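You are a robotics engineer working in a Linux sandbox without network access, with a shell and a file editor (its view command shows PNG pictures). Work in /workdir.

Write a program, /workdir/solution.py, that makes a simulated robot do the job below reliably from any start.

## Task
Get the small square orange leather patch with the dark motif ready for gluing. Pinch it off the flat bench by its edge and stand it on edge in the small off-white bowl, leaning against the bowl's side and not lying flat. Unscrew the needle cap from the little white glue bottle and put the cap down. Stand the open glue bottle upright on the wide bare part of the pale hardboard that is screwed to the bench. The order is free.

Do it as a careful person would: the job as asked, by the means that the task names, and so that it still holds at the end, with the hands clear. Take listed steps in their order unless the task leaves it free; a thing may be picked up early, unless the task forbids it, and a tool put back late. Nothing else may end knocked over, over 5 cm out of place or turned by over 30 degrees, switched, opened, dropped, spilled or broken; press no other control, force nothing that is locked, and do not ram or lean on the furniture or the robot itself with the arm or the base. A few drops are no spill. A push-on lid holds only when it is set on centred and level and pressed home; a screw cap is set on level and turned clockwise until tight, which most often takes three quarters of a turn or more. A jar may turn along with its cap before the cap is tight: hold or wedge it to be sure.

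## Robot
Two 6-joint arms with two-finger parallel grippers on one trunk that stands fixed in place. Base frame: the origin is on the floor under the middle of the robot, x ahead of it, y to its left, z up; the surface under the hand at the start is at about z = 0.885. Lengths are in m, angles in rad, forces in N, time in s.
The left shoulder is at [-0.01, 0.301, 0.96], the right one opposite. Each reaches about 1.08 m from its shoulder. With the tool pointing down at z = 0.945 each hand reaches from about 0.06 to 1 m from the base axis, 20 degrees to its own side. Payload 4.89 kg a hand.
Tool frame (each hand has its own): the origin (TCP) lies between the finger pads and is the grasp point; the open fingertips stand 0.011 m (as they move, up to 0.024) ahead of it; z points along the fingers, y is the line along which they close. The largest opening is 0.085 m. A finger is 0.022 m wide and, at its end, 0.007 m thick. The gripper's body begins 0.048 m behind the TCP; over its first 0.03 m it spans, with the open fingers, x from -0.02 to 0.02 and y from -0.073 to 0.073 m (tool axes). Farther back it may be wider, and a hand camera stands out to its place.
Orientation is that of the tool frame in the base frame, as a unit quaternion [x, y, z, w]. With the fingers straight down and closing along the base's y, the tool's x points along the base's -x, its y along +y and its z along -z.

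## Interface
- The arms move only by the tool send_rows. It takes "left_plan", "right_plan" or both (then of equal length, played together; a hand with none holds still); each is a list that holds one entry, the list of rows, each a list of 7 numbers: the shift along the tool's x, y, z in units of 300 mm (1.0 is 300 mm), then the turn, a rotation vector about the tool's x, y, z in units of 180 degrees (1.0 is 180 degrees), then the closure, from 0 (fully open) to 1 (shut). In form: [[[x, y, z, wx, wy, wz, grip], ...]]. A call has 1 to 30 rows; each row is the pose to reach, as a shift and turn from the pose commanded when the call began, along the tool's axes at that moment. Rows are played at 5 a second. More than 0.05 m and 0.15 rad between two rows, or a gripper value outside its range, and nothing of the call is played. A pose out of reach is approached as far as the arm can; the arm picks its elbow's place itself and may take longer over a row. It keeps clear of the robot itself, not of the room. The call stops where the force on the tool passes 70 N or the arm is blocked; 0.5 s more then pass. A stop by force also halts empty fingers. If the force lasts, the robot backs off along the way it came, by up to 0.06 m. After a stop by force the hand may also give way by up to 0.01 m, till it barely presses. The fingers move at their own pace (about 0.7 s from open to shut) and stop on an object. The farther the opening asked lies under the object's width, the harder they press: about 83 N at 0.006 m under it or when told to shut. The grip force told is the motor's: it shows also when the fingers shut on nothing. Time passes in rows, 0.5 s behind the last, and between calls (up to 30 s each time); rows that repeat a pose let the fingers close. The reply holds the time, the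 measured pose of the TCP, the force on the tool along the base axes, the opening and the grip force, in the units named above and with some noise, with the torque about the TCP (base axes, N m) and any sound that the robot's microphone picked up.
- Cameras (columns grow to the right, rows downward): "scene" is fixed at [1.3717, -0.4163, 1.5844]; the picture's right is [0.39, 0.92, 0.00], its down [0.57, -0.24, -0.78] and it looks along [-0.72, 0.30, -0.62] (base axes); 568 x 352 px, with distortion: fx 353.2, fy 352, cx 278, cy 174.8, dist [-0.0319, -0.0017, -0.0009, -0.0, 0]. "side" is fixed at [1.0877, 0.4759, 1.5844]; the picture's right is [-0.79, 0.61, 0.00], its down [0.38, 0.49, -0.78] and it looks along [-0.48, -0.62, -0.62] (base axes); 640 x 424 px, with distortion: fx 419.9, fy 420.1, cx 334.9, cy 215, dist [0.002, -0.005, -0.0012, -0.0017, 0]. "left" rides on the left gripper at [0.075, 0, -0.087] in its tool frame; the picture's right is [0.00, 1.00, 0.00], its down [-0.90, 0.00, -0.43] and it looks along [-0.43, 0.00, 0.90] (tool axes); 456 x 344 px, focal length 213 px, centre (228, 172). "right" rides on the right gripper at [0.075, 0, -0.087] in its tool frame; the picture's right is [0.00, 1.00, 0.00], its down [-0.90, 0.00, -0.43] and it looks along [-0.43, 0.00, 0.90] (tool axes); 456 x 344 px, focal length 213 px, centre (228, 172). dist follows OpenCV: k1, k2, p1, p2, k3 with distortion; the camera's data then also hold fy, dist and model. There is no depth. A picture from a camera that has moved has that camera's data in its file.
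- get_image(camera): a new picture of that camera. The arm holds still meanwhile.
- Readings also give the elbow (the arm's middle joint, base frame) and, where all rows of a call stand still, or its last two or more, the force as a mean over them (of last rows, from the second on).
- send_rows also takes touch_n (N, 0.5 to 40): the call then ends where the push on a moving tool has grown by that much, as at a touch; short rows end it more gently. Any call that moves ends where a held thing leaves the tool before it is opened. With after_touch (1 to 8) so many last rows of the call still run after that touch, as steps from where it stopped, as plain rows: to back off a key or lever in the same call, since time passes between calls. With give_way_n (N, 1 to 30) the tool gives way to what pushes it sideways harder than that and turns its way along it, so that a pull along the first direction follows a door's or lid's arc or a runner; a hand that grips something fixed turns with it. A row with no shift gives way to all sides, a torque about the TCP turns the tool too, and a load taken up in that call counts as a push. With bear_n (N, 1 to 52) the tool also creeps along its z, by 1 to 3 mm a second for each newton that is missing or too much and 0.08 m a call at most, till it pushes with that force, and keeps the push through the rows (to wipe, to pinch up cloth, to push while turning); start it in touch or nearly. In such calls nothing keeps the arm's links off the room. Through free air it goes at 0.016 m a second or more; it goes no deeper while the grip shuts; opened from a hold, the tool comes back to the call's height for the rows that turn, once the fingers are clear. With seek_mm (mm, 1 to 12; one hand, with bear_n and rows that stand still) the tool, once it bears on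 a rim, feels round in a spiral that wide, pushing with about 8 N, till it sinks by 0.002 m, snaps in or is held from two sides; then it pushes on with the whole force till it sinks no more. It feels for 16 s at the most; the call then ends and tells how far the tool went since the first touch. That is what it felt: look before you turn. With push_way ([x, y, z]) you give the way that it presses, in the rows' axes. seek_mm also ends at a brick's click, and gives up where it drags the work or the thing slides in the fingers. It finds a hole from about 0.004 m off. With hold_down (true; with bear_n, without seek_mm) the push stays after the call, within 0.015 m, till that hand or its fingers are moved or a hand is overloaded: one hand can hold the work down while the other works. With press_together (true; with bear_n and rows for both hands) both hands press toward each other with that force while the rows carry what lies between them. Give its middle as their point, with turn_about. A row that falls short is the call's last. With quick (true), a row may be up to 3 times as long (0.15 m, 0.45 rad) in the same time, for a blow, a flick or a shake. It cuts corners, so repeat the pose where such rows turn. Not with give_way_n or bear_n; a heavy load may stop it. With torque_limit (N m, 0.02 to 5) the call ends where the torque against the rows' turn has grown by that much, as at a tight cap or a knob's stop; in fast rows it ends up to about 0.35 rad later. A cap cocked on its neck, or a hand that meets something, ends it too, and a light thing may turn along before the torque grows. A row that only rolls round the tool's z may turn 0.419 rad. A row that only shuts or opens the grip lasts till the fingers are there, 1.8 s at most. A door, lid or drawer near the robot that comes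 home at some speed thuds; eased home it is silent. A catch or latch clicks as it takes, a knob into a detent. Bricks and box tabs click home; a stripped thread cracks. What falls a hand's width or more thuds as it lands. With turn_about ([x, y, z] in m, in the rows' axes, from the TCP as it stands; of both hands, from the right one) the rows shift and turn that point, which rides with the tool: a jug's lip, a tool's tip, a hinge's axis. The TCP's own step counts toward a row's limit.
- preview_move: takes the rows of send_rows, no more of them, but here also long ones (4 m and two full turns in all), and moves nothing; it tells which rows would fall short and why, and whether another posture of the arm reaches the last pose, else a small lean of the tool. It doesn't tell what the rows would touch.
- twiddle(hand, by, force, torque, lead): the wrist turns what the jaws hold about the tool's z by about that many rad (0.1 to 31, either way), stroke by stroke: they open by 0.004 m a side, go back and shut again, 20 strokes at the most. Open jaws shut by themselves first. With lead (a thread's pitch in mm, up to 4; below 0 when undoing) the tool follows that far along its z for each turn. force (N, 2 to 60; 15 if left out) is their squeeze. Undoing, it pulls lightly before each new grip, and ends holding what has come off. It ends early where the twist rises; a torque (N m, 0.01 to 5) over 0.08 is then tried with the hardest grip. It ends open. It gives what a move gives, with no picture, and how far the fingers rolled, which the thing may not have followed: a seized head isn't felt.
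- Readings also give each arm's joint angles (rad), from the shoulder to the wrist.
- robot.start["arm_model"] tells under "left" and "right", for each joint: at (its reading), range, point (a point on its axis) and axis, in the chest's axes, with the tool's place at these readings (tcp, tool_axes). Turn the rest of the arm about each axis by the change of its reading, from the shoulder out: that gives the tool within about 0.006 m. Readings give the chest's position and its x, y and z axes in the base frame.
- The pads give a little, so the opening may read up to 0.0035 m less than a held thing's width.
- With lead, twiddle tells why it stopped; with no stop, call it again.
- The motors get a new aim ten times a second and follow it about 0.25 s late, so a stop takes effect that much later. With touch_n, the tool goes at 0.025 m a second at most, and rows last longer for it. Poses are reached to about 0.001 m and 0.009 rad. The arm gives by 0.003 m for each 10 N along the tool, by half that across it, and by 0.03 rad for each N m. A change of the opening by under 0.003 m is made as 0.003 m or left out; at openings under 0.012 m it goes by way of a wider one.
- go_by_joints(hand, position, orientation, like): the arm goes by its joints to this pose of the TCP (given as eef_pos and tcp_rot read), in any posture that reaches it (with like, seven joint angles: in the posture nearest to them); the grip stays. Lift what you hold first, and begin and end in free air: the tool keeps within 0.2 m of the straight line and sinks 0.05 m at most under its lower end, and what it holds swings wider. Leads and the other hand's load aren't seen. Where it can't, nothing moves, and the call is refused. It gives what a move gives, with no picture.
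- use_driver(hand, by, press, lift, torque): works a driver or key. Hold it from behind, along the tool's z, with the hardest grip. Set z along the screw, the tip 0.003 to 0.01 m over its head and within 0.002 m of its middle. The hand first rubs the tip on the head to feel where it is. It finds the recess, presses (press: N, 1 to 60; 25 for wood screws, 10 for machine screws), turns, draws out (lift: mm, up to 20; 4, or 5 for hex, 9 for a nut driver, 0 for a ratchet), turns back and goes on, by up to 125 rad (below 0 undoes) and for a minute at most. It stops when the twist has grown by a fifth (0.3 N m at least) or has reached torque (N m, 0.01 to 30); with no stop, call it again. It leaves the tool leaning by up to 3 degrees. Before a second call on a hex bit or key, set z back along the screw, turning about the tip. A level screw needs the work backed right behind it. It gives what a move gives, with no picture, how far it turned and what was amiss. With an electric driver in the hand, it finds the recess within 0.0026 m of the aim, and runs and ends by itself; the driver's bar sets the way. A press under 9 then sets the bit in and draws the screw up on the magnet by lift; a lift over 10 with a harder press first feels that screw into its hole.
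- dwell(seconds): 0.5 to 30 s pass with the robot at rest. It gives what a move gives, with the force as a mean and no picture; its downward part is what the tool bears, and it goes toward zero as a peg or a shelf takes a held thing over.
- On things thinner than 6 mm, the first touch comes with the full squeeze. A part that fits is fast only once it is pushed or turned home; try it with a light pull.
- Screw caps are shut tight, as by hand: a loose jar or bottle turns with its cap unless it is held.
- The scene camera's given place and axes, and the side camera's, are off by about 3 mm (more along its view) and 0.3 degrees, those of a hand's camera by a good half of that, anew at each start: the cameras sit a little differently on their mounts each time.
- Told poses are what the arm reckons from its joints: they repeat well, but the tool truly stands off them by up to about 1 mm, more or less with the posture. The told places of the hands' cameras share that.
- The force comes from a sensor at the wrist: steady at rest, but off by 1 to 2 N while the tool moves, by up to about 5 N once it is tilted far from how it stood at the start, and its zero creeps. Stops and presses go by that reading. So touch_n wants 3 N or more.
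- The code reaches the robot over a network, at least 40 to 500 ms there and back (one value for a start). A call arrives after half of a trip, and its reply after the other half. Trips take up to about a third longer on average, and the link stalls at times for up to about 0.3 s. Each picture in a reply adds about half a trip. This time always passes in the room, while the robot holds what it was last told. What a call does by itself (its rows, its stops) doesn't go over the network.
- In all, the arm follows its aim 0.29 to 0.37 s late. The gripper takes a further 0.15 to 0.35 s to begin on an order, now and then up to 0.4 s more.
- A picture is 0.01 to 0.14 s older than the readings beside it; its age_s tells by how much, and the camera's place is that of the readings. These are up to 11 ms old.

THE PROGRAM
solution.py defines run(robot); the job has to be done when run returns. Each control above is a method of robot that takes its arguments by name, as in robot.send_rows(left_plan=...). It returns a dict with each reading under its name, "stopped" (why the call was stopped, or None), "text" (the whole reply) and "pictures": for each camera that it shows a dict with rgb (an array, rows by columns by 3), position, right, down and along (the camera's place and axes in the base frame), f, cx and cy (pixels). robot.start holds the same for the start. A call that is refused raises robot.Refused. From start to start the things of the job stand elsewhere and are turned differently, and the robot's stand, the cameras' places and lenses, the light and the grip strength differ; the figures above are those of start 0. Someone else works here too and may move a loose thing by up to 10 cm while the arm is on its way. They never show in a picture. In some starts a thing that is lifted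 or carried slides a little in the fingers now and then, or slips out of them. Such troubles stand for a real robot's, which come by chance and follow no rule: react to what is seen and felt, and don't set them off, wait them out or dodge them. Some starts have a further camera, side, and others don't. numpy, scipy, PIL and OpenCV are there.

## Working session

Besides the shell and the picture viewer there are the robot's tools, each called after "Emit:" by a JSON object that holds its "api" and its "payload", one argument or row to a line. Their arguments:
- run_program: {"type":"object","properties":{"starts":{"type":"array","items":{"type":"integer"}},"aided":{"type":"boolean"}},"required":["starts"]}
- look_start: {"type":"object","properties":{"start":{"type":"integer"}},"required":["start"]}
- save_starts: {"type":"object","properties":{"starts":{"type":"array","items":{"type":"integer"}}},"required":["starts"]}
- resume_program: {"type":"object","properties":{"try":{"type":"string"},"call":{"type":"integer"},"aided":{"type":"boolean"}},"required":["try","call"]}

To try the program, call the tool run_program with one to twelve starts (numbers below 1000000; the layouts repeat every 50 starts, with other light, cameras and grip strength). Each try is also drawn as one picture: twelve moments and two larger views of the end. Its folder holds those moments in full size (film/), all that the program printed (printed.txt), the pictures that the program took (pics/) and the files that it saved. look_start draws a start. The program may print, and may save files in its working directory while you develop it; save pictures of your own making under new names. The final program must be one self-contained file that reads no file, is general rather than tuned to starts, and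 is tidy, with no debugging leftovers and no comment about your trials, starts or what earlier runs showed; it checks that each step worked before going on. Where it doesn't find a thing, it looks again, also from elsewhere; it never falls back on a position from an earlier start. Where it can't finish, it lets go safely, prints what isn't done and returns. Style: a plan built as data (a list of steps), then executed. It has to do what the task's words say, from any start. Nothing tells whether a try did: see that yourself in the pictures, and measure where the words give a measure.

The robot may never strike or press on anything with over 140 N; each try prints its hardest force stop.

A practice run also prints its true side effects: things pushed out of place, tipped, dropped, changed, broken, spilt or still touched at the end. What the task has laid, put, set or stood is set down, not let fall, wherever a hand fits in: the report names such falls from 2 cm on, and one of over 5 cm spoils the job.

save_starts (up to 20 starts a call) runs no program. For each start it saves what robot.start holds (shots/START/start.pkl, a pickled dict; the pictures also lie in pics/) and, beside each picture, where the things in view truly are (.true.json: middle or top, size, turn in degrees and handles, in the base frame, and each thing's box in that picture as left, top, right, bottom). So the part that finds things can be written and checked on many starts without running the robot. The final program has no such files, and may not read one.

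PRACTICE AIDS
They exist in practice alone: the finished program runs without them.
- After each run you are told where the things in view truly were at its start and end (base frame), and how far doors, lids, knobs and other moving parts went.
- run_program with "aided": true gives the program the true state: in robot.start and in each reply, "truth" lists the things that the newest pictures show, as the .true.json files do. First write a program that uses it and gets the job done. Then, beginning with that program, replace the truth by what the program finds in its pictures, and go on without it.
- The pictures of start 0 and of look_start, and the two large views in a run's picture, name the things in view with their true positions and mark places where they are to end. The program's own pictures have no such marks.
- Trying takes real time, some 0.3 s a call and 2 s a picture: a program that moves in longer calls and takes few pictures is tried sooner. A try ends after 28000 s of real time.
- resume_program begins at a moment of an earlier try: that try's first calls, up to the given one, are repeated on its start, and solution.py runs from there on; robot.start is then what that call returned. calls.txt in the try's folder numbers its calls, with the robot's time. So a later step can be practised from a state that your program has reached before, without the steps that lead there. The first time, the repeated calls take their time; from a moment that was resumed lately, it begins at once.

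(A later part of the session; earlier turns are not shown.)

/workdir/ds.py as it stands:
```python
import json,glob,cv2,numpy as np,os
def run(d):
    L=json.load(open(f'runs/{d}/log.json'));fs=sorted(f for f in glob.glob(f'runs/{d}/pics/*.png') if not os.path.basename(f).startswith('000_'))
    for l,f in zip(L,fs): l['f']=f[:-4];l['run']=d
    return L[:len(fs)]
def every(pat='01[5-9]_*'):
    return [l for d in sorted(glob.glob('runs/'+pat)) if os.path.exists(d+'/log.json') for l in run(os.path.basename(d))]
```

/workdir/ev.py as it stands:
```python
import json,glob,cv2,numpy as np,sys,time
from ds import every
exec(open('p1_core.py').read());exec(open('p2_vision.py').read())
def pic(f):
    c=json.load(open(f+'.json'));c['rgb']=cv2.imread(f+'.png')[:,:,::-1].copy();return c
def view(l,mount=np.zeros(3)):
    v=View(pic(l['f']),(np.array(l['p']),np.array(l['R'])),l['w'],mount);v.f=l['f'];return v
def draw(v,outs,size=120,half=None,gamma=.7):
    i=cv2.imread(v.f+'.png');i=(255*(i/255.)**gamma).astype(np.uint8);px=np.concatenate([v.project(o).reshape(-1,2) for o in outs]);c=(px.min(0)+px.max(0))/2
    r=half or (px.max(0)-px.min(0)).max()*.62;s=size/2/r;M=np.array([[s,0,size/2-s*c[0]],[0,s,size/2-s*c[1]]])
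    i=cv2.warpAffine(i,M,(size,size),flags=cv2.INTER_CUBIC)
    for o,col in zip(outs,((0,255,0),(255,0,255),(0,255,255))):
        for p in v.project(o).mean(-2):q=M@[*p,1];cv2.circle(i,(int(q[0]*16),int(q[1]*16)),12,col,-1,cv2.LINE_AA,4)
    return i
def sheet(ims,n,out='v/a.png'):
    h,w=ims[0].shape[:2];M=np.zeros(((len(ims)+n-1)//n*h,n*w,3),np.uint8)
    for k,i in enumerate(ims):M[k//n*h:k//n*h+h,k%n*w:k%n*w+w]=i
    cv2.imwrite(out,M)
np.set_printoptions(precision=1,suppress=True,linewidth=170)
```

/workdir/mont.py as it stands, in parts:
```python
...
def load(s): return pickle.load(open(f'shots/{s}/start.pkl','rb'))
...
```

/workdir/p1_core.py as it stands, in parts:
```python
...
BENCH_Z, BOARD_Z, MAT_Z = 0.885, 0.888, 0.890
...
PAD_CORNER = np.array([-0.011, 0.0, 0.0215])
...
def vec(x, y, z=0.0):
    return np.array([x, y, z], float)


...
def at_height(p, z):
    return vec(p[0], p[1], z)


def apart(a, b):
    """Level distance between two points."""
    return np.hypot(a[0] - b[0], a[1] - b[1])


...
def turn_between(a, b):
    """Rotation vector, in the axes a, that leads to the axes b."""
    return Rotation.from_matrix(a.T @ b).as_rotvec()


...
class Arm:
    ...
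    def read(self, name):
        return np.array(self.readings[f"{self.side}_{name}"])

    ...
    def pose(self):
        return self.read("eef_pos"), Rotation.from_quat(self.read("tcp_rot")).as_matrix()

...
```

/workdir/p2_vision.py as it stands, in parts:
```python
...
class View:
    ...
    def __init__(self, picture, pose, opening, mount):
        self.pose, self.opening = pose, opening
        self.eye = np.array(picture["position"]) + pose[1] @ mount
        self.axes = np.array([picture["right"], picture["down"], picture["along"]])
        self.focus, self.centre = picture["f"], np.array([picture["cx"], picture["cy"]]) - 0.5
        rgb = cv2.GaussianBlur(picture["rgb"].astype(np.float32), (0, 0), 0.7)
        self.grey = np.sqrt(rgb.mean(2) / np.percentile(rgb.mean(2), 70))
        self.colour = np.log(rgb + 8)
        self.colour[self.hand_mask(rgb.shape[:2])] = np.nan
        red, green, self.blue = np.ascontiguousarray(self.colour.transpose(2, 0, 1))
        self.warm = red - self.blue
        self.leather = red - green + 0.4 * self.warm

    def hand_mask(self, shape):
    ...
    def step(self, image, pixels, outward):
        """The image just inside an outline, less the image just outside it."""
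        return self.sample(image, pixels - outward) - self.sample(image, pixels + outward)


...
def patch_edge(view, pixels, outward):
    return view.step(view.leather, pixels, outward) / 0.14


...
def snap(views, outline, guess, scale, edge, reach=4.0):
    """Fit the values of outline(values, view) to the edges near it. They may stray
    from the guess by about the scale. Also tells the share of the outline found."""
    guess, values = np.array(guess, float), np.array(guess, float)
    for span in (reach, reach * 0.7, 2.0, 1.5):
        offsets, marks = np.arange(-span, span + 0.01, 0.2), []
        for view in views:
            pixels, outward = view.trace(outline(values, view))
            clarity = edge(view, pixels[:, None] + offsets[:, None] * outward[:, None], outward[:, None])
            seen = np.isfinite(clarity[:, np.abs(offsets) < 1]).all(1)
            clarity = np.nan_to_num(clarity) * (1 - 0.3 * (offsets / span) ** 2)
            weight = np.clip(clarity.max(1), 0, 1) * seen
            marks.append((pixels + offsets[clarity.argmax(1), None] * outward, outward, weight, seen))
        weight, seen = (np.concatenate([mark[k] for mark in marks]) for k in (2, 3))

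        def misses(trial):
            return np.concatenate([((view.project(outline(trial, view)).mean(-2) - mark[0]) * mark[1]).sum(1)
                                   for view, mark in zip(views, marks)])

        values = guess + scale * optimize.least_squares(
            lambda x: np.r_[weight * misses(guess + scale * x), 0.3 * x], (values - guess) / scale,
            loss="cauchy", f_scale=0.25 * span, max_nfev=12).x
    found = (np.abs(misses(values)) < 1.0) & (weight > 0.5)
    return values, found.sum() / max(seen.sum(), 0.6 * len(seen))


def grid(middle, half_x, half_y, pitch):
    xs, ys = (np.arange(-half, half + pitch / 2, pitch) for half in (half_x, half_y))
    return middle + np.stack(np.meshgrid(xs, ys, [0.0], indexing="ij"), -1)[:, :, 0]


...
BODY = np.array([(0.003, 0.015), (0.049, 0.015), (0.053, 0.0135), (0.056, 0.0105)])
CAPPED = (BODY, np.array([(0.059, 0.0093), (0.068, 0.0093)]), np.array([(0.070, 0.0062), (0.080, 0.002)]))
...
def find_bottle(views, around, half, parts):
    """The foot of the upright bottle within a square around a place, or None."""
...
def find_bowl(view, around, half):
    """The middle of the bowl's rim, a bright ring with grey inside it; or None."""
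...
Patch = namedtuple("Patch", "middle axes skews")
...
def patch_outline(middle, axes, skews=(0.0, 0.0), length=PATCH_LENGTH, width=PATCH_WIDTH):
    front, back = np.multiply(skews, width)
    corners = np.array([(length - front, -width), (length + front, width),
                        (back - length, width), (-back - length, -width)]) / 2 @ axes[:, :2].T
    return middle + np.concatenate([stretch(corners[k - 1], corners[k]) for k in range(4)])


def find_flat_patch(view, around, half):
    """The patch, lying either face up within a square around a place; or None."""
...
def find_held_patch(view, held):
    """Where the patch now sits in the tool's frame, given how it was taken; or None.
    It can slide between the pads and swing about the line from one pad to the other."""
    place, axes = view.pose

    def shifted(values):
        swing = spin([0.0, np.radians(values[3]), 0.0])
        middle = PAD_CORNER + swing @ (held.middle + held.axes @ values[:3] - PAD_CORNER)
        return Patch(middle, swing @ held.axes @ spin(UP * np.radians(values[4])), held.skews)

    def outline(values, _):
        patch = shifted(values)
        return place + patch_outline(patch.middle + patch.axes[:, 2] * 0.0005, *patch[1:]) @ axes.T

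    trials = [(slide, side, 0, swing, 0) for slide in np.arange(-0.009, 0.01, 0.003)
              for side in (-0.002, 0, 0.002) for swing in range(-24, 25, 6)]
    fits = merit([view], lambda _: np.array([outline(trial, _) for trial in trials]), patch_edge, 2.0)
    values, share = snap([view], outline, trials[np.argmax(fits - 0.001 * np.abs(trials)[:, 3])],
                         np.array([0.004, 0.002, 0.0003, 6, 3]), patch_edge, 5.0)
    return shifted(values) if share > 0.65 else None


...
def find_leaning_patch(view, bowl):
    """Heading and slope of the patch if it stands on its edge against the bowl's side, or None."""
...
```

Emit:
{"api": "run_program", "payload": {
  "starts": [1,2],
  "aided": true
}}

```text
start 1: the program ran to its end; ended at 1153 s after 605 calls; force stops 0; side effects: none; picture: runs/028_start1/film.png
truly, at the start (base frame, m): square leather patch middle [0.368, -0.161, 0.886], turned -35.0 degrees; dye dish middle [0.513, -0.044, 0.903], turned 91.0 degrees; glue bottle middle [0.988, 0.191, 0.923], turned -90.0 degrees; bare hardboard top [0.76, -0.325, 0.888], turned -90.0 degrees; leather pocket strip middle [0.753, 0.134, 0.89], turned -86.0 degrees; leather pocket strip middle [0.756, 0.125, 0.892], turned -90.0 degrees; leather pocket strip middle [0.765, 0.113, 0.894], turned -98.0 degrees; leather pocket strip middle [0.767, 0.112, 0.895], turned -98.0 degrees; lever punch ram middle [0.76, -0.575, 1.066], slid to -0.0 (shut 0.0, open 0.036); rounded leather panel middle [0.746, 0.292, 0.896], turned -85.0 degrees; rounded leather panel middle [0.736, 0.306, 0.893], turned -86.0 degrees; rounded leather panel middle [0.73, 0.313, 0.891], turned -89.0 degrees
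truly, at the end (base frame, m): square leather patch middle [0.364, -0.157, 0.886], turned -31.0 degrees; dye dish middle [0.513, -0.044, 0.903], turned 91.0 degrees; glue bottle middle [0.688, -0.29, 0.921], turned -93.0 degrees; bare hardboard top [0.76, -0.325, 0.888], turned -90.0 degrees; lever punch ram middle [0.76, -0.575, 1.066], slid to -0.0 (shut 0.0, open 0.036); lever punch lever middle [0.788, -0.629, 1.221], turned to -0.0 degrees (shut 0.0, open 90.0)
truly, parts that move: lever punch ram slides from 0 (shut) to 36 (open) mm: -0 at the start, -0 to -0 on the way, -0 at the end; lever punch lever turns from 0 (shut) to 90 (open) degrees: -0 at the start, -0 to -0 on the way, -0 at the end; sanding drum turns from 0 (shut) to 360 (open) degrees: 0 at the start, 0 to 0 on the way, 0 at the end
lean_patch: the patch has slid between the fingers
lean_patch: the patch has slid between the fingers
lean_patch: the patch has slid between the fingers
pinch_patch: the right hand did not get where it should: stopped in row 4 (right hand): the held thing left the tool; the commanded pose is now the measured one
pinch_patch: the right hand did not get where it should: stopped in row 7 (right hand): the held thing left the tool; the commanded pose is now the measured one
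lean_patch: the patch has slid between the fingers
lean_patch: the patch has slid between the fingers
pinch_patch: the right hand did not get where it should: stopped in row 2 (right hand): the held thing left the tool; the commanded pose is now the measured one
lean_patch: the patch has slid between the fingers
lean_patch: the patch has slid between the fingers
lean_patch: the patch has slid between the fingers
pinch_patch: the right hand did not get where it should: stopped in row 6 (right hand): the held thing left the tool; the commanded pose is now the measured one
lean_patch: the patch has slid between the fingers
lean_patch: the patch has slid between the fingers
lean_patch: the patch has slid between the fingers
lean_patch: the patch did not meet the bowl's floor
done: find the bare part of the hardboard
done: stand the glue bottle on the hardboard
done: unscrew the cap and put it down
NOT DONE: lean the patch in the bowl

start 2: the program ran to its end; ended at 421 s after 173 calls; force stops 0; side effects: none; picture: runs/028_start2/film.png
truly, at the start (base frame, m): square leather patch middle [0.307, 0.011, 0.886], turned 118.0 degrees; dye dish middle [0.452, -0.217, 0.903], turned -86.0 degrees; glue bottle middle [0.938, 0.141, 0.923], turned -90.0 degrees; bare hardboard top [0.71, -0.375, 0.888], turned -90.0 degrees; camouflage wallet blank middle [0.728, -0.104, 0.892], turned -104.0 degrees; rounded leather panel middle [0.696, 0.242, 0.896], turned -85.0 degrees; rounded leather panel middle [0.68, 0.263, 0.891], turned -89.0 degrees; rounded leather panel middle [0.686, 0.256, 0.893], turned -86.0 degrees; rounded leather panel middle [0.697, 0.247, 0.894], turned -83.0 degrees; leather pocket strip middle [0.703, 0.084, 0.89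], turned -86.0 degrees; leather pocket strip middle [0.706, 0.075, 0.892], turned -90.0 degrees; leather pocket strip middle [0.715, 0.063, 0.894], turned -98.0 degrees; leather pocket strip middle [0.717, 0.062, 0.895], turned -98.0 degrees; rosette tooling stamp middle [0.675, -0.506, 0.893], turned -90.0 degrees
truly, at the end (base frame, m): square leather patch middle [0.47, -0.231, 0.912], turned 76.0 degrees; dye dish middle [0.452, -0.217, 0.903], turned -86.0 degrees; glue bottle middle [0.638, -0.34, 0.921], turned -128.0 degrees; bare hardboard top [0.71, -0.375, 0.888], turned -90.0 degrees; lever punch ram middle [0.71, -0.625, 1.066], slid to -0.0 (shut 0.0, open 0.036); lever punch lever middle [0.738, -0.679, 1.221], turned to -0.0 degrees (shut 0.0, open 90.0); rosette tooling stamp middle [0.675, -0.506, 0.893], turned -90.0 degrees; rotary tool middle [0.676, 0.397, 0.9], turned -6.0 degrees
truly, parts that move: lever punch ram slides from 0 (shut) to 36 (open) mm: -0 at the start, -0 to -0 on the way, -0 at the end; lever punch lever turns from 0 (shut) to 90 (open) degrees: -0 at the start, -0 to -0 on the way, -0 at the end; sanding drum turns from 0 (shut) to 360 (open) degrees: 0 at the start, 0 to 0 on the way, 0 at the end
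pinch_patch: there is no room to pinch the patch
lean 72 73
lean 72 73
done: find the bare part of the hardboard
done: stand the glue bottle on the hardboard
done: unscrew the cap and put it down
done: lean the patch in the bowl
```

```bash
cd /workdir && cat > rep.py <<'E'
from ev import *
import ds,sys
def held_rows(run):
    for l in ds.run(run):
        for name,r,a in l['found']:
            if name=='find_held_patch':
                T=l['truth'].get('square leather patch');R=np.array(l['R']);h=np.array(a[0]);F=np.array(a[1])
                tr=F.T@(R.T@(np.array(T['centre'])-l['p'])-h)*1e3 if T else ''
                nom=np.degrees(np.arccos(np.clip((R@F)[2,2],-1,1)))
                if r is None:print(l['f'][-9:-6],l['tag'],'None',tr);continue
                G=np.array(r[1]);print(l['f'][-9:-6],l['tag'][:8],'w%.1f'%(l['w']*1e3),'seen',F.T@(np.array(r[0])-h)*1e3,np.degrees(turn_between(F,G))[1:],'true',tr,T and round(T['tilt']-nom), 'h',F.T@(h-PAD_CORNER)*1e3 if l['tag']=='pinch_patch' else '')
if __name__=='__main__':held_rows(sys.argv[1])
E
python3 rep.py 028_start1 | head -32; python3 rep.py 028_start2; python3 - <<'E'
import json
M=json.load(open('runs/028_start1/moves.json'))
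for m in [m for m in M if m[1] in('pinch_patch','carry_patch','lean_patch')][:26]:print(m)
E
```

```text
167 pinch_pa w41.9 seen [-0.2  0.2 -0. ] [-0.2 -0.1] true [-0.3 -0.6  0.2] 0 h [12.2 -0.   0.7]
171 carry_pa w41.9 seen [ 1.   0.4 -1. ] [3.4 0.4] true [-1.6 -0.6  0. ] 0 h 
172 lean_pat w41.9 seen [ 1.1  0.3 -1. ] [3.3 0.4] true [-0.8 -0.6 -0.6] 0 h 
174 see_both w41.9 seen [ 3.5 -0.2 -6.8] [-3.6  0.1] true [-0.6 -0.5  0.4] -1 h 
201 pinch_pa w41.9 seen [-0.2 -0.5 -0. ] [0.  1.1] true [-0.6 -0.6 -0.2] 0 h [12.3 -0.   0.8]
204 carry_pa w41.9 seen [ 1.6  0.  -1. ] [3.4 1.5] true [-0.  -0.6 -0.1] 0 h 
205 lean_pat w41.9 seen [ 1.5  0.1 -1. ] [3.3 1.5] true [-0.8 -0.6  0.5] 0 h 
207 see_both w41.9 seen [ 3.6  0.1 -6.4] [-2.4  1.3] true [-0.8 -0.3  0.8] 0 h 
233 pinch_pa w41.9 seen [ 0.1 -0.1 -0.1] [0.2 1.6] true [-0.5 -1.   0. ] 0 h [12.5  0.   1. ]
237 carry_pa w41.9 seen [ 1.6  1.  -1.1] [3.9 1.2] true [-0.4 -0.5 -0.1] 0 h 
238 lean_pat w41.9 seen [ 1.7  1.  -1.1] [3.8 1.1] true [-0.4 -0.5 -0.1] 0 h 
240 see_both w41.9 seen [ 3.6  0.1 -6. ] [-1.8  1.4] true [-0.4 -0.9 -0. ] 0 h 
317 pinch_pa w41.9 seen [-0.3  0.2 -0. ] [-0.4  1.5] true [-0.9 -0.3 -0.1] 0 h [12.9 -0.   0.8]
320 carry_pa w41.9 seen [ 1.4  0.2 -0.8] [3.  1.6] true [-0.8 -0.3 -0.3] 0 h 
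321 lean_pat w41.9 seen [ 1.4  0.2 -0.9] [3.  1.4] true [-0.8 -0.3 -0.3] 0 h 
323 see_both w41.9 seen [ 3.1 -0.1 -6.5] [-2.4  1.4] true [-0.8 -0.4  0. ] 0 h 
349 pinch_pa w41.9 seen [-0.6 -0.1 -0.3] [0.7 1.1] true [-0.2 -0.7 -0.9] 0 h [12.9 -0.   1. ]
352 carry_pa w41.9 seen [ 1.3  0.6 -1. ] [3.2 1.2] true [-0.6 -0.5  0.2] 0 h 
353 lean_pat w41.9 seen [ 1.2  0.8 -0.9] [3.3 1.1] true [-0.6 -0.5  0.2] 0 h 
355 see_both w41.9 seen [ 3.4 -0.1 -5.5] [-1.3  1.4] true [-0.5 -1.2  0. ] -1 h 
428 pinch_pa w41.9 seen [-0.2 -0.3 -0.1] [0.2 0.5] true [-0.6 -1.  -0.4] 0 h [12.2  0.   0.8]
431 carry_pa w41.9 seen [ 1.2  0.1 -1.1] [3.6 1.3] true [-0.6 -0.1 -0.5] 0 h 
432 lean_pat w41.9 seen [ 1.2  0.3 -1. ] [3.6 1.1] true [-0.1 -0.4  0.2] 0 h 
434 see_both w41.9 seen [ 3.7 -0.1 -7.1] [-3.   0.5] true [-0.6 -0.7 -0.2] 1 h 
459 pinch_pa w41.9 seen [-0.8  0.2 -0.2] [0.4 0. ] true [-0.7 -0.  -0.4] 0 h [13.5  0.   0.7]
462 carry_pa w41.9 seen [ 1.3  1.  -1. ] [3.6 0.6] true [-0.9 -0.6  0. ] 0 h 
463 lean_pat w41.9 seen [ 1.2  1.1 -0.9] [3.3 0.3] true [-0.9 -0.6  0. ] 0 h 
465 see_both w41.9 seen [ 3.4  0.4 -6.2] [-2.3  0.3] true [-0.8 -0.4 -0.1] 0 h 
490 pinch_pa w41.9 seen [-0.4 -0.4 -0.1] [0.3 0.6] true [-0.6 -0.9 -0.5] 0 h [12.5  0.   0.7]
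493 carry_pa w41.9 seen [ 1.2  0.2 -1. ] [3.4 1.4] true [-1.1 -0.2  0.4] 0 h 
494 lean_pat w41.9 seen [ 1.3  0.3 -1. ] [3.4 1.3] true [-1.1 -0.2  0.4] 0 h 
497 see_both w41.9 seen [ 3.6 -0.  -6.6] [-2.7  1.2] true [-0.6 -0.6 -0.2] 0 h 
/16 pinch_pa w41.6 seen [-0.  -0.3  0.2] [-0.7 -0.2] true [-0.5 -0.3 -0. ] 0 h [12.4  0.   1.1]
/17 carry_pa w41.6 seen [ 1.4 -0.8 -0.8] [2.4 0.2] true [-1.1  0.4 -0.3] 0 h 
/17 lean_pat w41.6 seen [ 1.3 -0.8 -0.8] [2.2 0.3] true [-1.1  0.4 -0.3] 0 h 
/17 see_both w41.6 seen [ 1.7 -1.6 -0.9] [3.  0.5] true [-0.3  0.1 -0.3] 0 h 
/17 see_both w41.6 seen [ 1.5 -0.7 -0.7] [ 3. -0.] true [-1.2 -0.1 -0.9] 0 h 
[270.9, 'pinch_patch', 929, 'r', 1, None, [0.3499, -0.33, 1.2803], 0.0506, 0.2, [0.2, -0.4, -0.8]]
[274.1, 'pinch_patch', 941, 'r', 12, None, [0.3917, -0.1602, 1.0397], 0.0506, 0.1, [0.9, 0.2, -1.7]]
[276.2, 'pinch_patch', 941, 'r', 7, None, [0.3915, -0.159, 0.9569], 0.0506, 0.1, [0.4, 0.3, -1.4]]
[278.8, 'pinch_patch', 945, 'r', 8, None, [0.391, -0.1581, 0.9184], 0.0506, 0.1, [0.6, 0.6, -1.9]]
[280.2, 'pinch_patch', 945, 'r', 2, None, [0.3903, -0.1586, 0.9124], 0.0506, 0.0, [0.9, 0.2, -1.5]]
[283.1, 'pinch_patch', 946, 'r', 14, "stopped in row 11 (right hand): the force on the tool changed by as much as was asked; the commanded pose now lies on the row's line, as far along as the tool got", [0.3901, -0.1588, 0.9057], 0.0506, 0.1, [1.1, 0.6, -0.8]]
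[284.2, 'pinch_patch', 948, 'r', 2, None, [0.3901, -0.1588, 0.9057], 0.0506, 0.2, [1.0, 0.4, 2.0]]
[285.8, 'pinch_patch', 950, 'r', 1, None, [0.3909, -0.1585, 0.9067], 0.0419, 6.6, [1.6, 0.7, 4.9]]
[288.2, 'pinch_patch', 954, 'r', 8, None, [0.391, -0.1585, 0.9225], 0.0419, 7.1, [1.0, 0.8, -2.1]]
[292.0, 'carry_patch', 975, 'r', 14, None, [0.3904, -0.158, 0.9824], 0.0419, 6.6, [0.3, -0.4, -0.6]]
[294.8, 'carry_patch', 982, 'r', 10, None, [0.5682, -0.0229, 0.9818], 0.0419, 6.5, [-0.1, -0.3, -0.5]]
[298.8, 'lean_patch', 1012, 'r', 9, None, [0.5122, -0.0444, 0.9832], 0.0419, 6.6, [0.5, -1.1, -0.2]]
[325.4, 'pinch_patch', 929, 'r', 1, None, [0.3511, -0.33, 1.2799], 0.0506, 0.1, [0.4, -0.1, -0.7]]
[328.8, 'pinch_patch', 941, 'r', 13, None, [0.3916, -0.1585, 1.0404], 0.0506, 0.1, [0.1, -0.1, -1.8]]
[330.9, 'pinch_patch', 941, 'r', 7, None, [0.3913, -0.158, 0.9567], 0.0506, 0.1, [0.3, 0.1, -1.8]]
[333.5, 'pinch_patch', 945, 'r', 8, None, [0.3914, -0.1582, 0.918], 0.0506, 0.0, [0.8, 0.7, -1.9]]
[334.9, 'pinch_patch', 945, 'r', 2, None, [0.3904, -0.1584, 0.9127], 0.0506, 0.0, [0.6, 0.7, -1.6]]
[337.6, 'pinch_patch', 946, 'r', 14, "stopped in row 10 (right hand): the force on the tool changed by as much as was asked; the commanded pose now lies on the row's line, as far along as the tool got", [0.3907, -0.1584, 0.9056], 0.0506, 0.1, [0.8, 0.6, -0.9]]
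[338.7, 'pinch_patch', 948, 'r', 2, None, [0.3907, -0.1584, 0.9056], 0.0506, 0.1, [0.3, 0.6, 2.2]]
[340.3, 'pinch_patch', 950, 'r', 1, None, [0.3914, -0.158, 0.9065], 0.0419, 7.4, [1.5, 1.3, 4.6]]
[342.7, 'pinch_patch', 954, 'r', 8, None, [0.3909, -0.1584, 0.9227], 0.0419, 7.0, [0.5, 0.1, -2.1]]
[346.5, 'carry_patch', 975, 'r', 14, None, [0.3906, -0.1576, 0.9822], 0.0419, 6.9, [-0.1, -0.1, -0.8]]
[349.3, 'carry_patch', 982, 'r', 10, None, [0.5681, -0.0219, 0.9822], 0.0419, 7.0, [0.5, -0.2, -0.6]]
[353.2, 'lean_patch', 1012, 'r', 9, None, [0.5124, -0.0439, 0.983], 0.0419, 7.1, [0.5, -0.7, 0.8]]
[380.1, 'pinch_patch', 929, 'r', 1, None, [0.3496, -0.3306, 1.2785], 0.0506, 0.1, [0.2, 0.2, -0.4]]
[383.5, 'pinch_patch', 941, 'r', 13, None, [0.3906, -0.1582, 1.0397], 0.0506, 0.1, [1.2, 0.5, -1.4]]
```

```bash
cd /workdir && cat > t.py <<'E'
from ev import *
import ds
ims=[]
for run,n in(('028_start1',4),('028_start2',5)):
  k=0
  for l in ds.run(run):
    for name,r,a in l['found']:
        if name=='find_held_patch' and k<n and r:
            k+=1;v=view(l,np.array(l['mount']));o=lambda p:v.pose[0]+patch_outline(np.array(p[0]),np.array(p[1]),p[2])@v.pose[1].T
            i=draw(v,[o(r),o(a)],270);ims.append(i)
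sheet(ims,5)
M=json.load(open('runs/028_start1/moves.json'))
for k,m in enumerate(M):
    if m[5] and 'left the' in m[5]:
        for q in M[k-3:k+1]:print(q[:5],(q[5] or '')[:16],*q[6:])
        print()
E
python3 t.py; ls runs/028_start1/pics | tail -3; python3 -c "
import ds
L=ds.run('028_start2');print(len(L),[l['f'][-9:]+l['tag'] for l in L][-14:])"
```

```text
[447.1, 'pinch_patch', 946, 'r', 13] stopped in row 1 [0.3897, -0.157, 0.9059] 0.0506 0.4 [1.2, 1.0, -0.7]
[448.2, 'pinch_patch', 948, 'r', 2]  [0.3897, -0.1571, 0.9058] 0.0506 0.1 [0.7, 0.6, 1.7]
[449.9, 'pinch_patch', 950, 'r', 1]  [0.3902, -0.1569, 0.9066] 0.0419 44.4 [1.6, 2.5, 5.9]
[451.0, 'pinch_patch', 954, 'r', 8] stopped in row 4 [0.3892, -0.1573, 0.9119] 0.04 0.1 [0.6, 1.0, -2.3]

[488.1, 'pinch_patch', 946, 'r', 14] stopped in row 1 [0.3887, -0.157, 0.9058] 0.0499 0.1 [1.5, 1.4, -0.7]
[489.2, 'pinch_patch', 948, 'r', 2]  [0.3887, -0.157, 0.9058] 0.0499 0.2 [0.6, 0.8, 1.9]
[491.5, 'pinch_patch', 950, 'r', 1]  [0.3896, -0.1569, 0.9066] 0.0419 4.1 [2.0, 0.4, 5.1]
[493.2, 'pinch_patch', 954, 'r', 8] stopped in row 7 [0.3892, -0.1575, 0.9217] 0.0413 0.7 [0.7, 0.5, -2.0]

[639.8, 'pinch_patch', 946, 'r', 14] stopped in row 1 [0.3878, -0.1561, 0.9059] 0.0506 0.2 [0.8, 0.5, -0.9]
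[640.9, 'pinch_patch', 948, 'r', 2]  [0.3878, -0.1561, 0.9059] 0.0506 0.0 [0.5, 0.4, 2.0]
[643.5, 'pinch_patch', 950, 'r', 1]  [0.3883, -0.1559, 0.9066] 0.0413 0.0 [1.5, -1.6, 3.6]
[644.3, 'pinch_patch', 954, 'r', 8] stopped in row 2 [0.3876, -0.1557, 0.9074] 0.0419 7.0 [1.0, 0.8, -2.0]

[892.1, 'pinch_patch', 946, 'r', 14] stopped in row 1 [0.3876, -0.1541, 0.9058] 0.0506 0.2 [1.2, 0.6, -1.7]
[893.3, 'pinch_patch', 948, 'r', 2]  [0.3876, -0.1541, 0.9057] 0.0506 0.5 [0.5, 0.4, 1.2]
[896.0, 'pinch_patch', 950, 'r', 1]  [0.3881, -0.1539, 0.9063] 0.0448 3.6 [3.6, 0.7, 6.5]
[897.6, 'pinch_patch', 954, 'r', 8] stopped in row 6 [0.3875, -0.1543, 0.9211] 0.0461 1.6 [1.0, 0.7, -1.6]

[987.5, 'pinch_patch', 945, 'r', 2]  [0.3862, -0.1531, 0.9124] 0.0506 0.0 [0.9, 0.7, -1.8]
[990.2, 'pinch_patch', 946, 'r', 14] stopped in row 1 [0.3866, -0.1529, 0.9058] 0.0506 0.1 [0.7, 1.2, -1.2]
[991.4, 'pinch_patch', 948, 'r', 2]  [0.3866, -0.1529, 0.9058] 0.0506 0.0 [0.5, 1.0, 1.9]
[994.7, 'pinch_patch', 950, 'r', 1] stopped in row 1 [0.3872, -0.1535, 0.9065] 0.0419 4.8 [1.0, 0.6, -1.0]

648_right.png
660_right.json
660_right.png
38 ['/164_leftlook_again', '/167_leftpinch_patch', '/170_leftcarry_patch', '/171_leftlean_patch', '/174_leftsee_both', '/176_leftsee_both', '/185_leftlook_into_bowl', '191_rightbottle_is_on_board', '194_rightbottle_is_on_board', '197_rightbottle_is_on_board', '201_rightbottle_is_on_board', '204_rightbottle_is_on_board', '207_rightbottle_is_on_board', '209_rightlook_into_bowl']
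```

View /workdir/v/a.png

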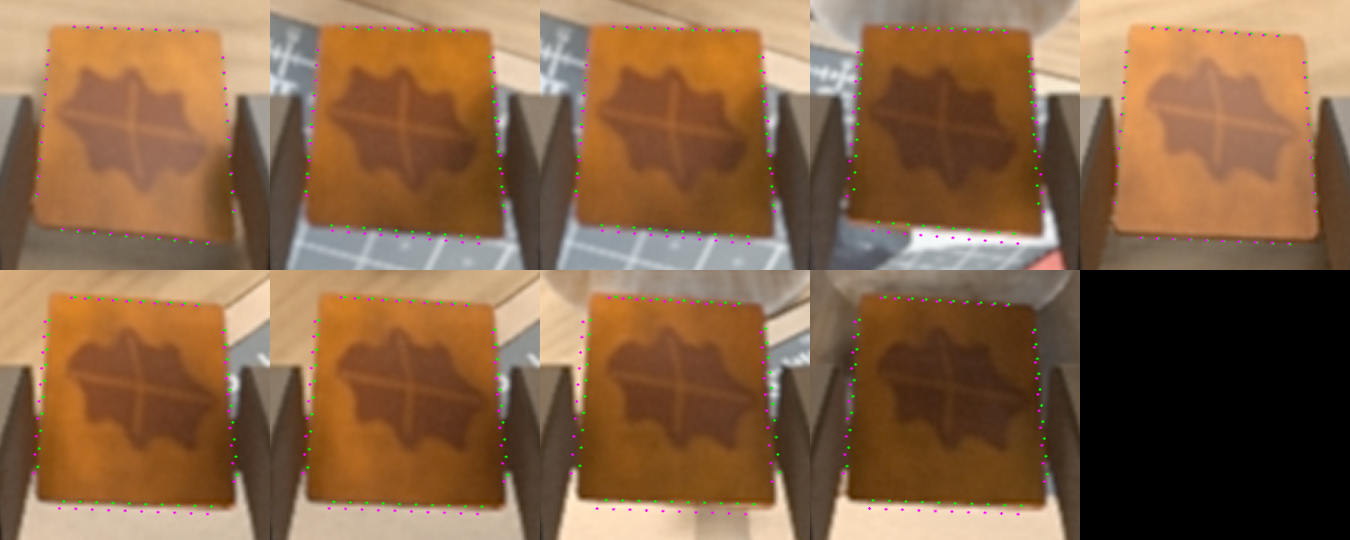

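```bash
cd /workdir && python3 - <<'E'
import json
M=json.load(open('runs/028_start2/moves.json'))
for m in [m for m in M if m[1] in('drag_patch','unscrew_cap','put_cap_down')]:print(m[0],m[1][:6],m[2],m[3],(m[5] or '')[:16],*m[6:])
E
cat > t.py <<'E'
from ev import *
import ds
for run in('028_start1','028_start2'):
  for l in ds.run(run)[:34]:
    for name,r,a in l['found']:
        T=l['truth'];C=lambda n:np.array(T[n]['centre'])
        if name=='measure_mount':print(l['side'],np.array(r)*1e3)
        if name=='find_bottle' and r:print(l['tag'][:12],(r-C('glue bottle'))[:2]*1e3,end=' ')
        if name=='find_bowl' and r:print('bowl',l['tag'][:6],(r-C('dye dish'))[:2]*1e3,end=' ')
        if name=='find_flat_patch' and r:print('patch',l['tag'][:6],(r[0]-C('square leather patch'))[:2]*1e3,end=' ')
  print()
E
python3 t.py
```

```text
137.3 unscre 801 r  [0.401, -0.4597, 1.2016] 0.0284 0.1 [0.2, 0.0, -0.3]
140.5 unscre 802 r  [0.5198, -0.4011, 1.1503] 0.0284 0.1 [-0.7, 0.7, 0.7]
144.0 unscre 802 r  [0.6379, -0.3405, 1.1004] 0.0284 0.0 [-0.3, 0.1, 0.3]
145.7 unscre 802 r  [0.6385, -0.3416, 1.0234] 0.0284 0.1 [-0.3, -0.3, 0.1]
149.8 unscre 803 r  [0.6383, -0.341, 0.9706] 0.0284 0.0 [-0.4, -0.2, 0.2]
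151.6 unscre 807 r  [0.6382, -0.341, 0.9706] 0.0185 40.0 [-0.7, -0.4, 0.3]
155.6 unscre 812 r  [0.6384, -0.3408, 0.9714] 0.0185 39.3 [-1.9, 2.7, 1.7]
157.4 unscre 814 r  [0.6379, -0.3405, 0.9746] 0.0185 40.0 [-0.5, 1.2, -5.7]
158.9 unscre 819 r  [0.6381, -0.3404, 0.9715] 0.0185 39.6 [-0.6, 0.3, -0.7]
160.4 unscre 820 r  [0.638, -0.3404, 0.9716] 0.0284 0.1 [0.2, -0.1, 0.1]
164.3 unscre 822 r  [0.6384, -0.3408, 0.9717] 0.0284 0.1 [-0.5, 0.0, 0.6]
166.9 unscre 807 r  [0.6381, -0.3407, 0.9717] 0.0185 39.9 [-1.3, -0.1, 0.5]
170.8 unscre 812 r  [0.6384, -0.3405, 0.9724] 0.0185 40.0 [-2.1, 1.5, 2.6]
172.7 unscre 814 r  [0.6381, -0.3405, 0.9752] 0.0185 39.6 [-0.6, 0.2, -5.7]
174.2 unscre 819 r  [0.6384, -0.3404, 0.9723] 0.0185 39.7 [-0.8, 0.3, -0.1]
175.8 unscre 820 r  [0.6383, -0.3405, 0.9715] 0.0284 0.2 [-0.3, 0.2, -0.2]
179.7 unscre 822 r  [0.6386, -0.3409, 0.9716] 0.0284 0.0 [0.2, 0.0, 0.3]
182.3 unscre 807 r  [0.6383, -0.3409, 0.9717] 0.0185 39.6 [0.1, -0.2, 0.3]
186.2 unscre 812 r  [0.6387, -0.3407, 0.9724] 0.0185 40.2 [-0.4, 0.0, 0.4]
188.1 unscre 814 r  [0.6377, -0.3412, 0.9758] 0.0185 39.5 [1.3, 0.9, -5.5]
189.6 unscre 819 r  [0.6385, -0.3408, 0.9725] 0.0185 40.2 [0.4, 0.7, -0.7]
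191.3 unscre 820 r  [0.6385, -0.3406, 0.9725] 0.0284 0.0 [-0.4, 0.0, 0.1]
195.2 unscre 822 r  [0.6384, -0.3405, 0.9726] 0.0284 0.1 [-0.3, -0.3, 1.0]
196.9 unscre 807 r  [0.6383, -0.3405, 0.9727] 0.0185 39.7 [0.0, -0.2, 0.5]
200.8 unscre 812 r  [0.6382, -0.3405, 0.9734] 0.0185 39.5 [-0.1, -0.2, 0.1]
202.6 unscre 814 r  [0.6381, -0.3405, 0.976] 0.0185 39.3 [0.0, 0.2, -5.1]
204.1 unscre 819 r  [0.6381, -0.3405, 0.9735] 0.0185 40.2 [-0.6, 0.0, 0.2]
205.8 unscre 820 r  [0.6383, -0.3402, 0.9726] 0.0284 0.0 [0.1, -0.2, 0.1]
209.7 unscre 822 r  [0.6384, -0.3406, 0.9727] 0.0284 0.2 [-0.6, 0.4, -0.3]
212.3 unscre 807 r  [0.6378, -0.3407, 0.9729] 0.0195 39.7 [-1.5, -1.0, 0.1]
216.1 unscre 812 r  [0.6378, -0.3411, 0.9732] 0.0195 36.6 [0.4, 0.3, 0.5]
218.0 unscre 814 r  [0.6378, -0.3411, 0.9781] 0.0195 36.3 [-0.4, -0.2, 0.1]
220.5 unscre 815 r  [0.6378, -0.341, 0.9908] 0.0195 36.4 [0.3, 0.1, -0.3]
223.6 put_ca 828 r  [0.7175, -0.3395, 0.9907] 0.0195 36.5 [-0.8, -0.1, 0.5]
228.1 put_ca 829 r  [0.7169, -0.3388, 0.9206] 0.0195 36.6 [0.2, 0.3, 0.6]
231.2 put_ca 829 r stopped in row 1 [0.7173, -0.3394, 0.9129] 0.0195 36.0 [-0.6, 0.0, 1.2]
232.8 put_ca 831 r  [0.7173, -0.3393, 0.9128] 0.03 0.0 [-0.7, -0.2, 0.7]
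236.5 put_ca 833 r  [0.7177, -0.3399, 1.043] 0.03 0.0 [-0.1, -0.6, -0.2]
240.3 put_ca 834 r  [0.4007, -0.4597, 1.2001] 0.03 0.1 [0.3, -0.1, 0.1]
right [ 3.9 -1.1  0. ]
left [ 1.6  1.  -1.2]
locate_bottl [-2.2 -0.6] grip_bottle [-5.3  1. ] grip_bottle [-5.7  1.1] grip_bottle [-6.1  1.3] bottle_is_on [-0.9  0.9] grip_bottle [ 1.8 -4.6] grip_bottle [-4.6  5.2] grip_bottle [-2.2  1.4] bottle_is_on [-1.1  1.1] bowl lookou [-0.9  1.2] patch lookou [-0.3 -0.6] patch look_a [-0.1 -0.1] patch look_a [-0.3 -0.5] patch look_a [-0.4 -0.4] bowl carry_ [-0.9 -1. ] bowl see_bo [-1.3 -0.9] bowl look_i [-1.  -0.9] bowl lookou [-0.7  1.6] patch lookou [ 0.1 -0.5] patch look_a [ 0.1 -0.1] patch look_a [-0.4 -0.5] patch look_a [-0.  -0.4] bowl carry_ [-1. -1.] 
right [3.1 0.6 0.2]
left [ 1.9  0.5 -0.5]
locate_bottl [-1.4  0. ] grip_bottle [-5.4  2.3] grip_bottle [-5.6  2.1] grip_bottle [-5.3  2.2] bottle_is_on [1. 0.] grip_bottle [ 3.5 -3.7] grip_bottle [-1.2  3.7] grip_bottle [ 1.5 -0.3] bottle_is_on [ 0.7 -0.3] bowl lookou [-1.3  1.8] patch lookou [ 344.3 -544.4] bowl look_i [-1.6 -0. ] bowl lookou [-1.4  1.7] patch lookou [-1.2  1.3] patch look_a [-0.3  0.9] patch look_a [-0.5  0.6] patch look_a [-0.4  0.8] bowl carry_ [-0.8  1.3] bowl see_bo [-0.6  0.8] bowl see_bo [-0.7  0.9] bowl look_i [-0.7  1. ] bottle_is_on [ 0.5 -0.2] 
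```

```bash
cd /workdir && python3 - <<'E'
s=open('p2_vision.py').read()
s=s.replace('''        self.colour = np.log(rgb + 8)
        self.colour[self.hand_mask(rgb.shape[:2])] = np.nan
''','''        rgb[self.hand_mask(rgb.shape[:2])] = np.nan
        self.rgb, self.colour = rgb, np.log(rgb + 8)
''')
s=s.replace('''    return view.step(view.leather, pixels, outward) / 0.14
''','''    clarity = view.step(view.leather, pixels, outward) / 0.14
    return np.where(clarity > 1, 1 + np.linalg.norm(view.step(view.rgb, pixels, outward), axis=-1) / 5, clarity)
''')
old=s[s.index('        values = guess + scale * optimize'):s.index('def grid(')]
s=s.replace(old,'''        def cost(stray):
            off = weight * misses(guess + scale * stray) / (0.25 * span)
            return np.r_[0.25 * span * np.sign(off) * np.sqrt(np.log1p(off ** 2)), stray]

        values = guess + scale * optimize.least_squares(cost, (values - guess) / scale, max_nfev=12).x
    return values, np.mean((np.abs(misses(values)) < 1.0) & (weight > 0.5))


''')
s=s.replace('''            marks.append((pixels + offsets[clarity.argmax(1), None] * outward, outward, weight, seen))
        weight, seen = (np.concatenate([mark[k] for mark in marks]) for k in (2, 3))
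''','''            marks.append((pixels + offsets[clarity.argmax(1), None] * outward, outward, weight))
        weight = np.concatenate([mark[2] for mark in marks])
''')
open('p2_vision.py','w').write(s)
E
cat >> ev.py <<'E'
import ds
SH=[];_snap=snap
def snap(*a,**k):
    r=_snap(*a,**k);SH.append(r);return r
def P(a):return Patch(np.array(a[0]),np.array(a[1]),tuple(a[2]))
def V(l):return view(l,np.array(l['mount']))
def stat(name,rows,n=None):
    a=np.array(rows,float);f=lambda x:' '.join('%.2f'%y for y in x);print(name,len(rows),'/',n,'| mean',f(a.mean(0)),'| sd',f(a.std(0)),'| min',f(a.min(0)),'| max',f(a.max(0))) if len(rows) else print(name,'none of',n)
E
cat > t.py <<'E'
from ev import *
import collections
rows=collections.defaultdict(list)
for l in every('028*'):
    for name,r,a in l['found']:
        if name=='find_held_patch':
            h=P(a);p=find_held_patch(V(l),h);rows['held '+l['tag'][:5]+l['run'][-1]].append([*SH[-1][0]*[1e3,1e3,1e3,1,1],SH[-1][1]])
        if name=='find_flat_patch' and l['tag']=='look_again':
            find_flat_patch(V(l),np.array(a),.03);rows['flat'].append([*SH[-1][0][5:]*1e3,SH[-1][1]])
        if name=='find_flat_patch' and l['tag']=='lookouts':
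            p=find_flat_patch(V(l),np.array(a),.3)
            if p:rows['far'].append([1e3*apart(p.middle,l['truth']['square leather patch']['centre']),*SH[-1][0][5:]*1e3,SH[-1][1]])
for k,r in rows.items():stat(k,r)
E
python3 t.py
```

```text
far 17 / None | mean 1.37 48.16 41.67 1.00 | sd 0.37 0.45 0.41 0.00 | min 0.77 47.51 40.72 1.00 | max 2.04 49.10 42.65 1.00
flat 51 / None | mean 48.46 41.81 0.99 | sd 0.33 0.11 0.01 | min 47.85 41.64 0.95 | max 49.05 42.17 1.00
held pinch1 12 / None | mean 0.47 -0.10 0.00 -1.76 0.52 0.70 | sd 0.23 0.25 0.00 0.26 0.48 0.02 | min -0.02 -0.55 -0.00 -2.04 -0.61 0.68 | max 0.86 0.29 0.01 -1.20 1.27 0.72
held carry1 12 / None | mean 0.98 0.17 0.00 -1.41 0.75 0.70 | sd 0.26 0.30 0.01 0.35 0.53 0.02 | min 0.54 -0.16 -0.01 -2.13 -0.43 0.68 | max 1.35 0.80 0.01 -0.91 1.38 0.72
held lean_1 12 / None | mean 0.99 0.18 -0.00 -1.38 0.80 0.69 | sd 0.26 0.32 0.01 0.32 0.54 0.02 | min 0.62 -0.30 -0.02 -2.06 -0.31 0.68 | max 1.39 0.78 0.01 -0.86 1.47 0.72
held see_b1 13 / None | mean 1.48 0.18 -0.00 -2.02 -0.02 0.71 | sd 0.21 0.32 0.01 0.26 0.45 0.02 | min 1.09 -0.45 -0.01 -2.61 -0.71 0.68 | max 1.84 0.65 0.01 -1.73 0.66 0.75
held pinch2 1 / None | mean 0.80 -0.26 0.01 -0.63 -0.50 0.68 | sd 0.00 0.00 0.00 0.00 0.00 0.00 | min 0.80 -0.26 0.01 -0.63 -0.50 0.68 | max 0.80 -0.26 0.01 -0.63 -0.50 0.68
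held carry2 1 / None | mean 0.87 -0.77 -0.01 -0.72 0.11 0.70 | sd 0.00 0.00 0.00 0.00 0.00 0.00 | min 0.87 -0.77 -0.01 -0.72 0.11 0.70 | max 0.87 -0.77 -0.01 -0.72 0.11 0.70
held lean_2 1 / None | mean 0.76 -0.78 -0.01 -0.56 0.13 0.70 | sd 0.00 0.00 0.00 0.00 0.00 0.00 | min 0.76 -0.78 -0.01 -0.56 0.13 0.70 | max 0.76 -0.78 -0.01 -0.56 0.13 0.70
held see_b2 2 / None | mean 1.03 -1.08 -0.01 -1.25 0.21 0.71 | sd 0.14 0.23 0.00 0.02 0.20 0.01 | min 0.90 -1.31 -0.01 -1.28 0.01 0.70 | max 1.17 -0.85 -0.00 -1.23 0.40 0.72
```

```bash
cd /workdir && sed -i 's/        return place + patch_outline(patch.middle + patch.axes\[:, 2\] \* 0.0005, \*patch\[1:\]) @ axes.T/        face = patch_outline(patch.middle + patch.axes[:, 2] * 0.001, patch.axes, patch.skews, PATCH_LENGTH - 0.0007)\n        return place + face @ axes.T/; s/return shifted(values) if share > 0.65/return shifted(values) if share > 0.56/' p2_vision.py && cat > t.py <<'E'
from ev import *
import collections,ev
rows=collections.defaultdict(list);_m=merit;FM=[]
def merit(*a,**k):
    r=_m(*a,**k);FM.append(r.max());return r
ev.merit=merit
L=every('028*')
for k,l in enumerate(L):
    for name,r,a in l['found']:
        key=l['tag'][:7]
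        if name=='find_held_patch':
            h=P(a);p=find_held_patch(V(l),h);rows['held '+key+l['run'][-1]].append([*SH[-1][0][[0,3]]*[1e3,1],SH[-1][1]])
        if name=='find_bowl' and l['tag']!='lookouts':
            n=len(SH);find_bowl(V(l),np.array(r or a),.015);rows['bowl '+key].append([SH[n][1]])
        if name=='find_leaning_patch':
            find_leaning_patch(V(l),np.array(a));rows['lean'].append([SH[-1][0][1],SH[-1][1]])
import pickle;mount=pickle.load(open('v/mount.pkl','rb'))
L=every('01[56]*')
for run in sorted({l['run'] for l in L}):
    G=lambda t:[view(l,np.array([.002,0,0])) for l in L if l['run']==run and l['tag']==t];T=[l for l in L if l['run']==run and l['tag']=='bottle far'][-1]['truth'];B=at_height(T['glue bottle']['centre'],MAT_Z)
    for d in(vec(0,0),vec(-.22,0),vec(-.1,.22),vec(-.1,-.22)):
        find_bottle(G('bottle far'),B+d,.17,CAPPED);rows['far '+('pos' if not d.any() else 'neg')].append([ev.FM[-1] if 0 else FM[-1],SH[-1][1]])
    for t in('bottle near','bottle at','bottle set','bottle low'):
        T=[l for l in L if l['run']==run and l['tag']==t][0]['truth'];B=at_height(T['glue bottle']['centre'],MAT_Z if t[7] in'na' else BOARD_Z)
        find_bottle(G(t)[:1],B,.02,CAPPED);rows[t].append([FM[-1],SH[-1][1]])
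        find_bottle(G(t)[:1],B+vec(.02,.06),.02,CAPPED);rows[t+' neg'].append([FM[-1],SH[-1][1]])
    find_bottle(G('bottle top'),B,.04,(BODY,));rows['top'].append([FM[-1],SH[-1][1]])
    find_bottle(G('bottle top'),B+vec(.08,-.02),.04,(BODY,));rows['top neg'].append([FM[-1],SH[-1][1]])
for k,r in rows.items():stat(k,r)
E
python3 t.py
```

```text
held pinch_p1 12 / None | mean 0.10 -0.66 0.69 | sd 0.23 0.25 0.02 | min -0.39 -0.93 0.68 | max 0.49 -0.13 0.72
held carry_p1 12 / None | mean 0.61 -0.08 0.70 | sd 0.27 0.34 0.02 | min 0.20 -0.76 0.68 | max 1.02 0.37 0.72
bowl carry_p 13 / None | mean 0.99 | sd 0.02 | min 0.96 | max 1.00
held lean_pa1 12 / None | mean 0.63 -0.04 0.69 | sd 0.28 0.41 0.02 | min 0.25 -0.94 0.68 | max 1.04 0.50 0.72
held see_bot1 13 / None | mean 1.10 -0.93 0.70 | sd 0.22 0.21 0.02 | min 0.73 -1.29 0.68 | max 1.50 -0.62 0.75
bowl see_bot 15 / None | mean 0.76 | sd 0.06 | min 0.58 | max 0.83
bowl look_in 20 / None | mean 0.97 | sd 0.05 | min 0.81 | max 1.00
held pinch_p2 1 / None | mean 0.43 0.54 0.65 | sd 0.00 0.00 0.00 | min 0.43 0.54 0.65 | max 0.43 0.54 0.65
held carry_p2 1 / None | mean 0.50 0.38 0.70 | sd 0.00 0.00 0.00 | min 0.50 0.38 0.70 | max 0.50 0.38 0.70
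held lean_pa2 1 / None | mean 0.41 0.42 0.70 | sd 0.00 0.00 0.00 | min 0.41 0.42 0.70 | max 0.41 0.42 0.70
held see_bot2 2 / None | mean 0.66 -0.09 0.71 | sd 0.16 0.15 0.01 | min 0.50 -0.24 0.70 | max 0.82 0.06 0.72
lean 2 / None | mean 71.22 0.97 | sd 0.32 0.00 | min 70.90 0.97 | max 71.53 0.97
far pos 14 / None | mean 1.00 0.90 | sd 0.00 0.06 | min 0.99 0.75 | max 1.00 0.97
far neg 42 / None | mean 0.81 0.53 | sd 0.08 0.04 | min 0.67 0.38 | max 0.91 0.62
bottle near 14 / None | mean 1.00 0.94 | sd 0.00 0.10 | min 1.00 0.62 | max 1.00 1.00
bottle near neg 14 / None | mean 0.91 0.71 | sd 0.03 0.06 | min 0.86 0.57 | max 0.97 0.79
bottle at 14 / None | mean 0.99 0.83 | sd 0.02 0.08 | min 0.94 0.72 | max 1.00 0.95
bottle at neg 14 / None | mean 0.65 0.46 | sd 0.02 0.06 | min 0.62 0.33 | max 0.69 0.55
bottle set 14 / None | mean 0.95 0.85 | sd 0.01 0.03 | min 0.94 0.79 | max 0.97 0.90
bottle set neg 14 / None | mean 0.45 0.33 | sd 0.02 0.03 | min 0.41 0.26 | max 0.47 0.38
bottle low 14 / None | mean 0.83 0.73 | sd 0.01 0.05 | min 0.81 0.66 | max 0.86 0.84
bottle low neg 14 / None | mean 0.41 0.34 | sd 0.02 0.03 | min 0.37 0.29 | max 0.44 0.38
top 14 / None | mean 0.91 0.76 | sd 0.02 0.09 | min 0.89 0.61 | max 0.95 0.87
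top neg 14 / None | mean 0.25 0.09 | sd 0.04 0.02 | min 0.21 0.04 | max 0.32 0.14
```

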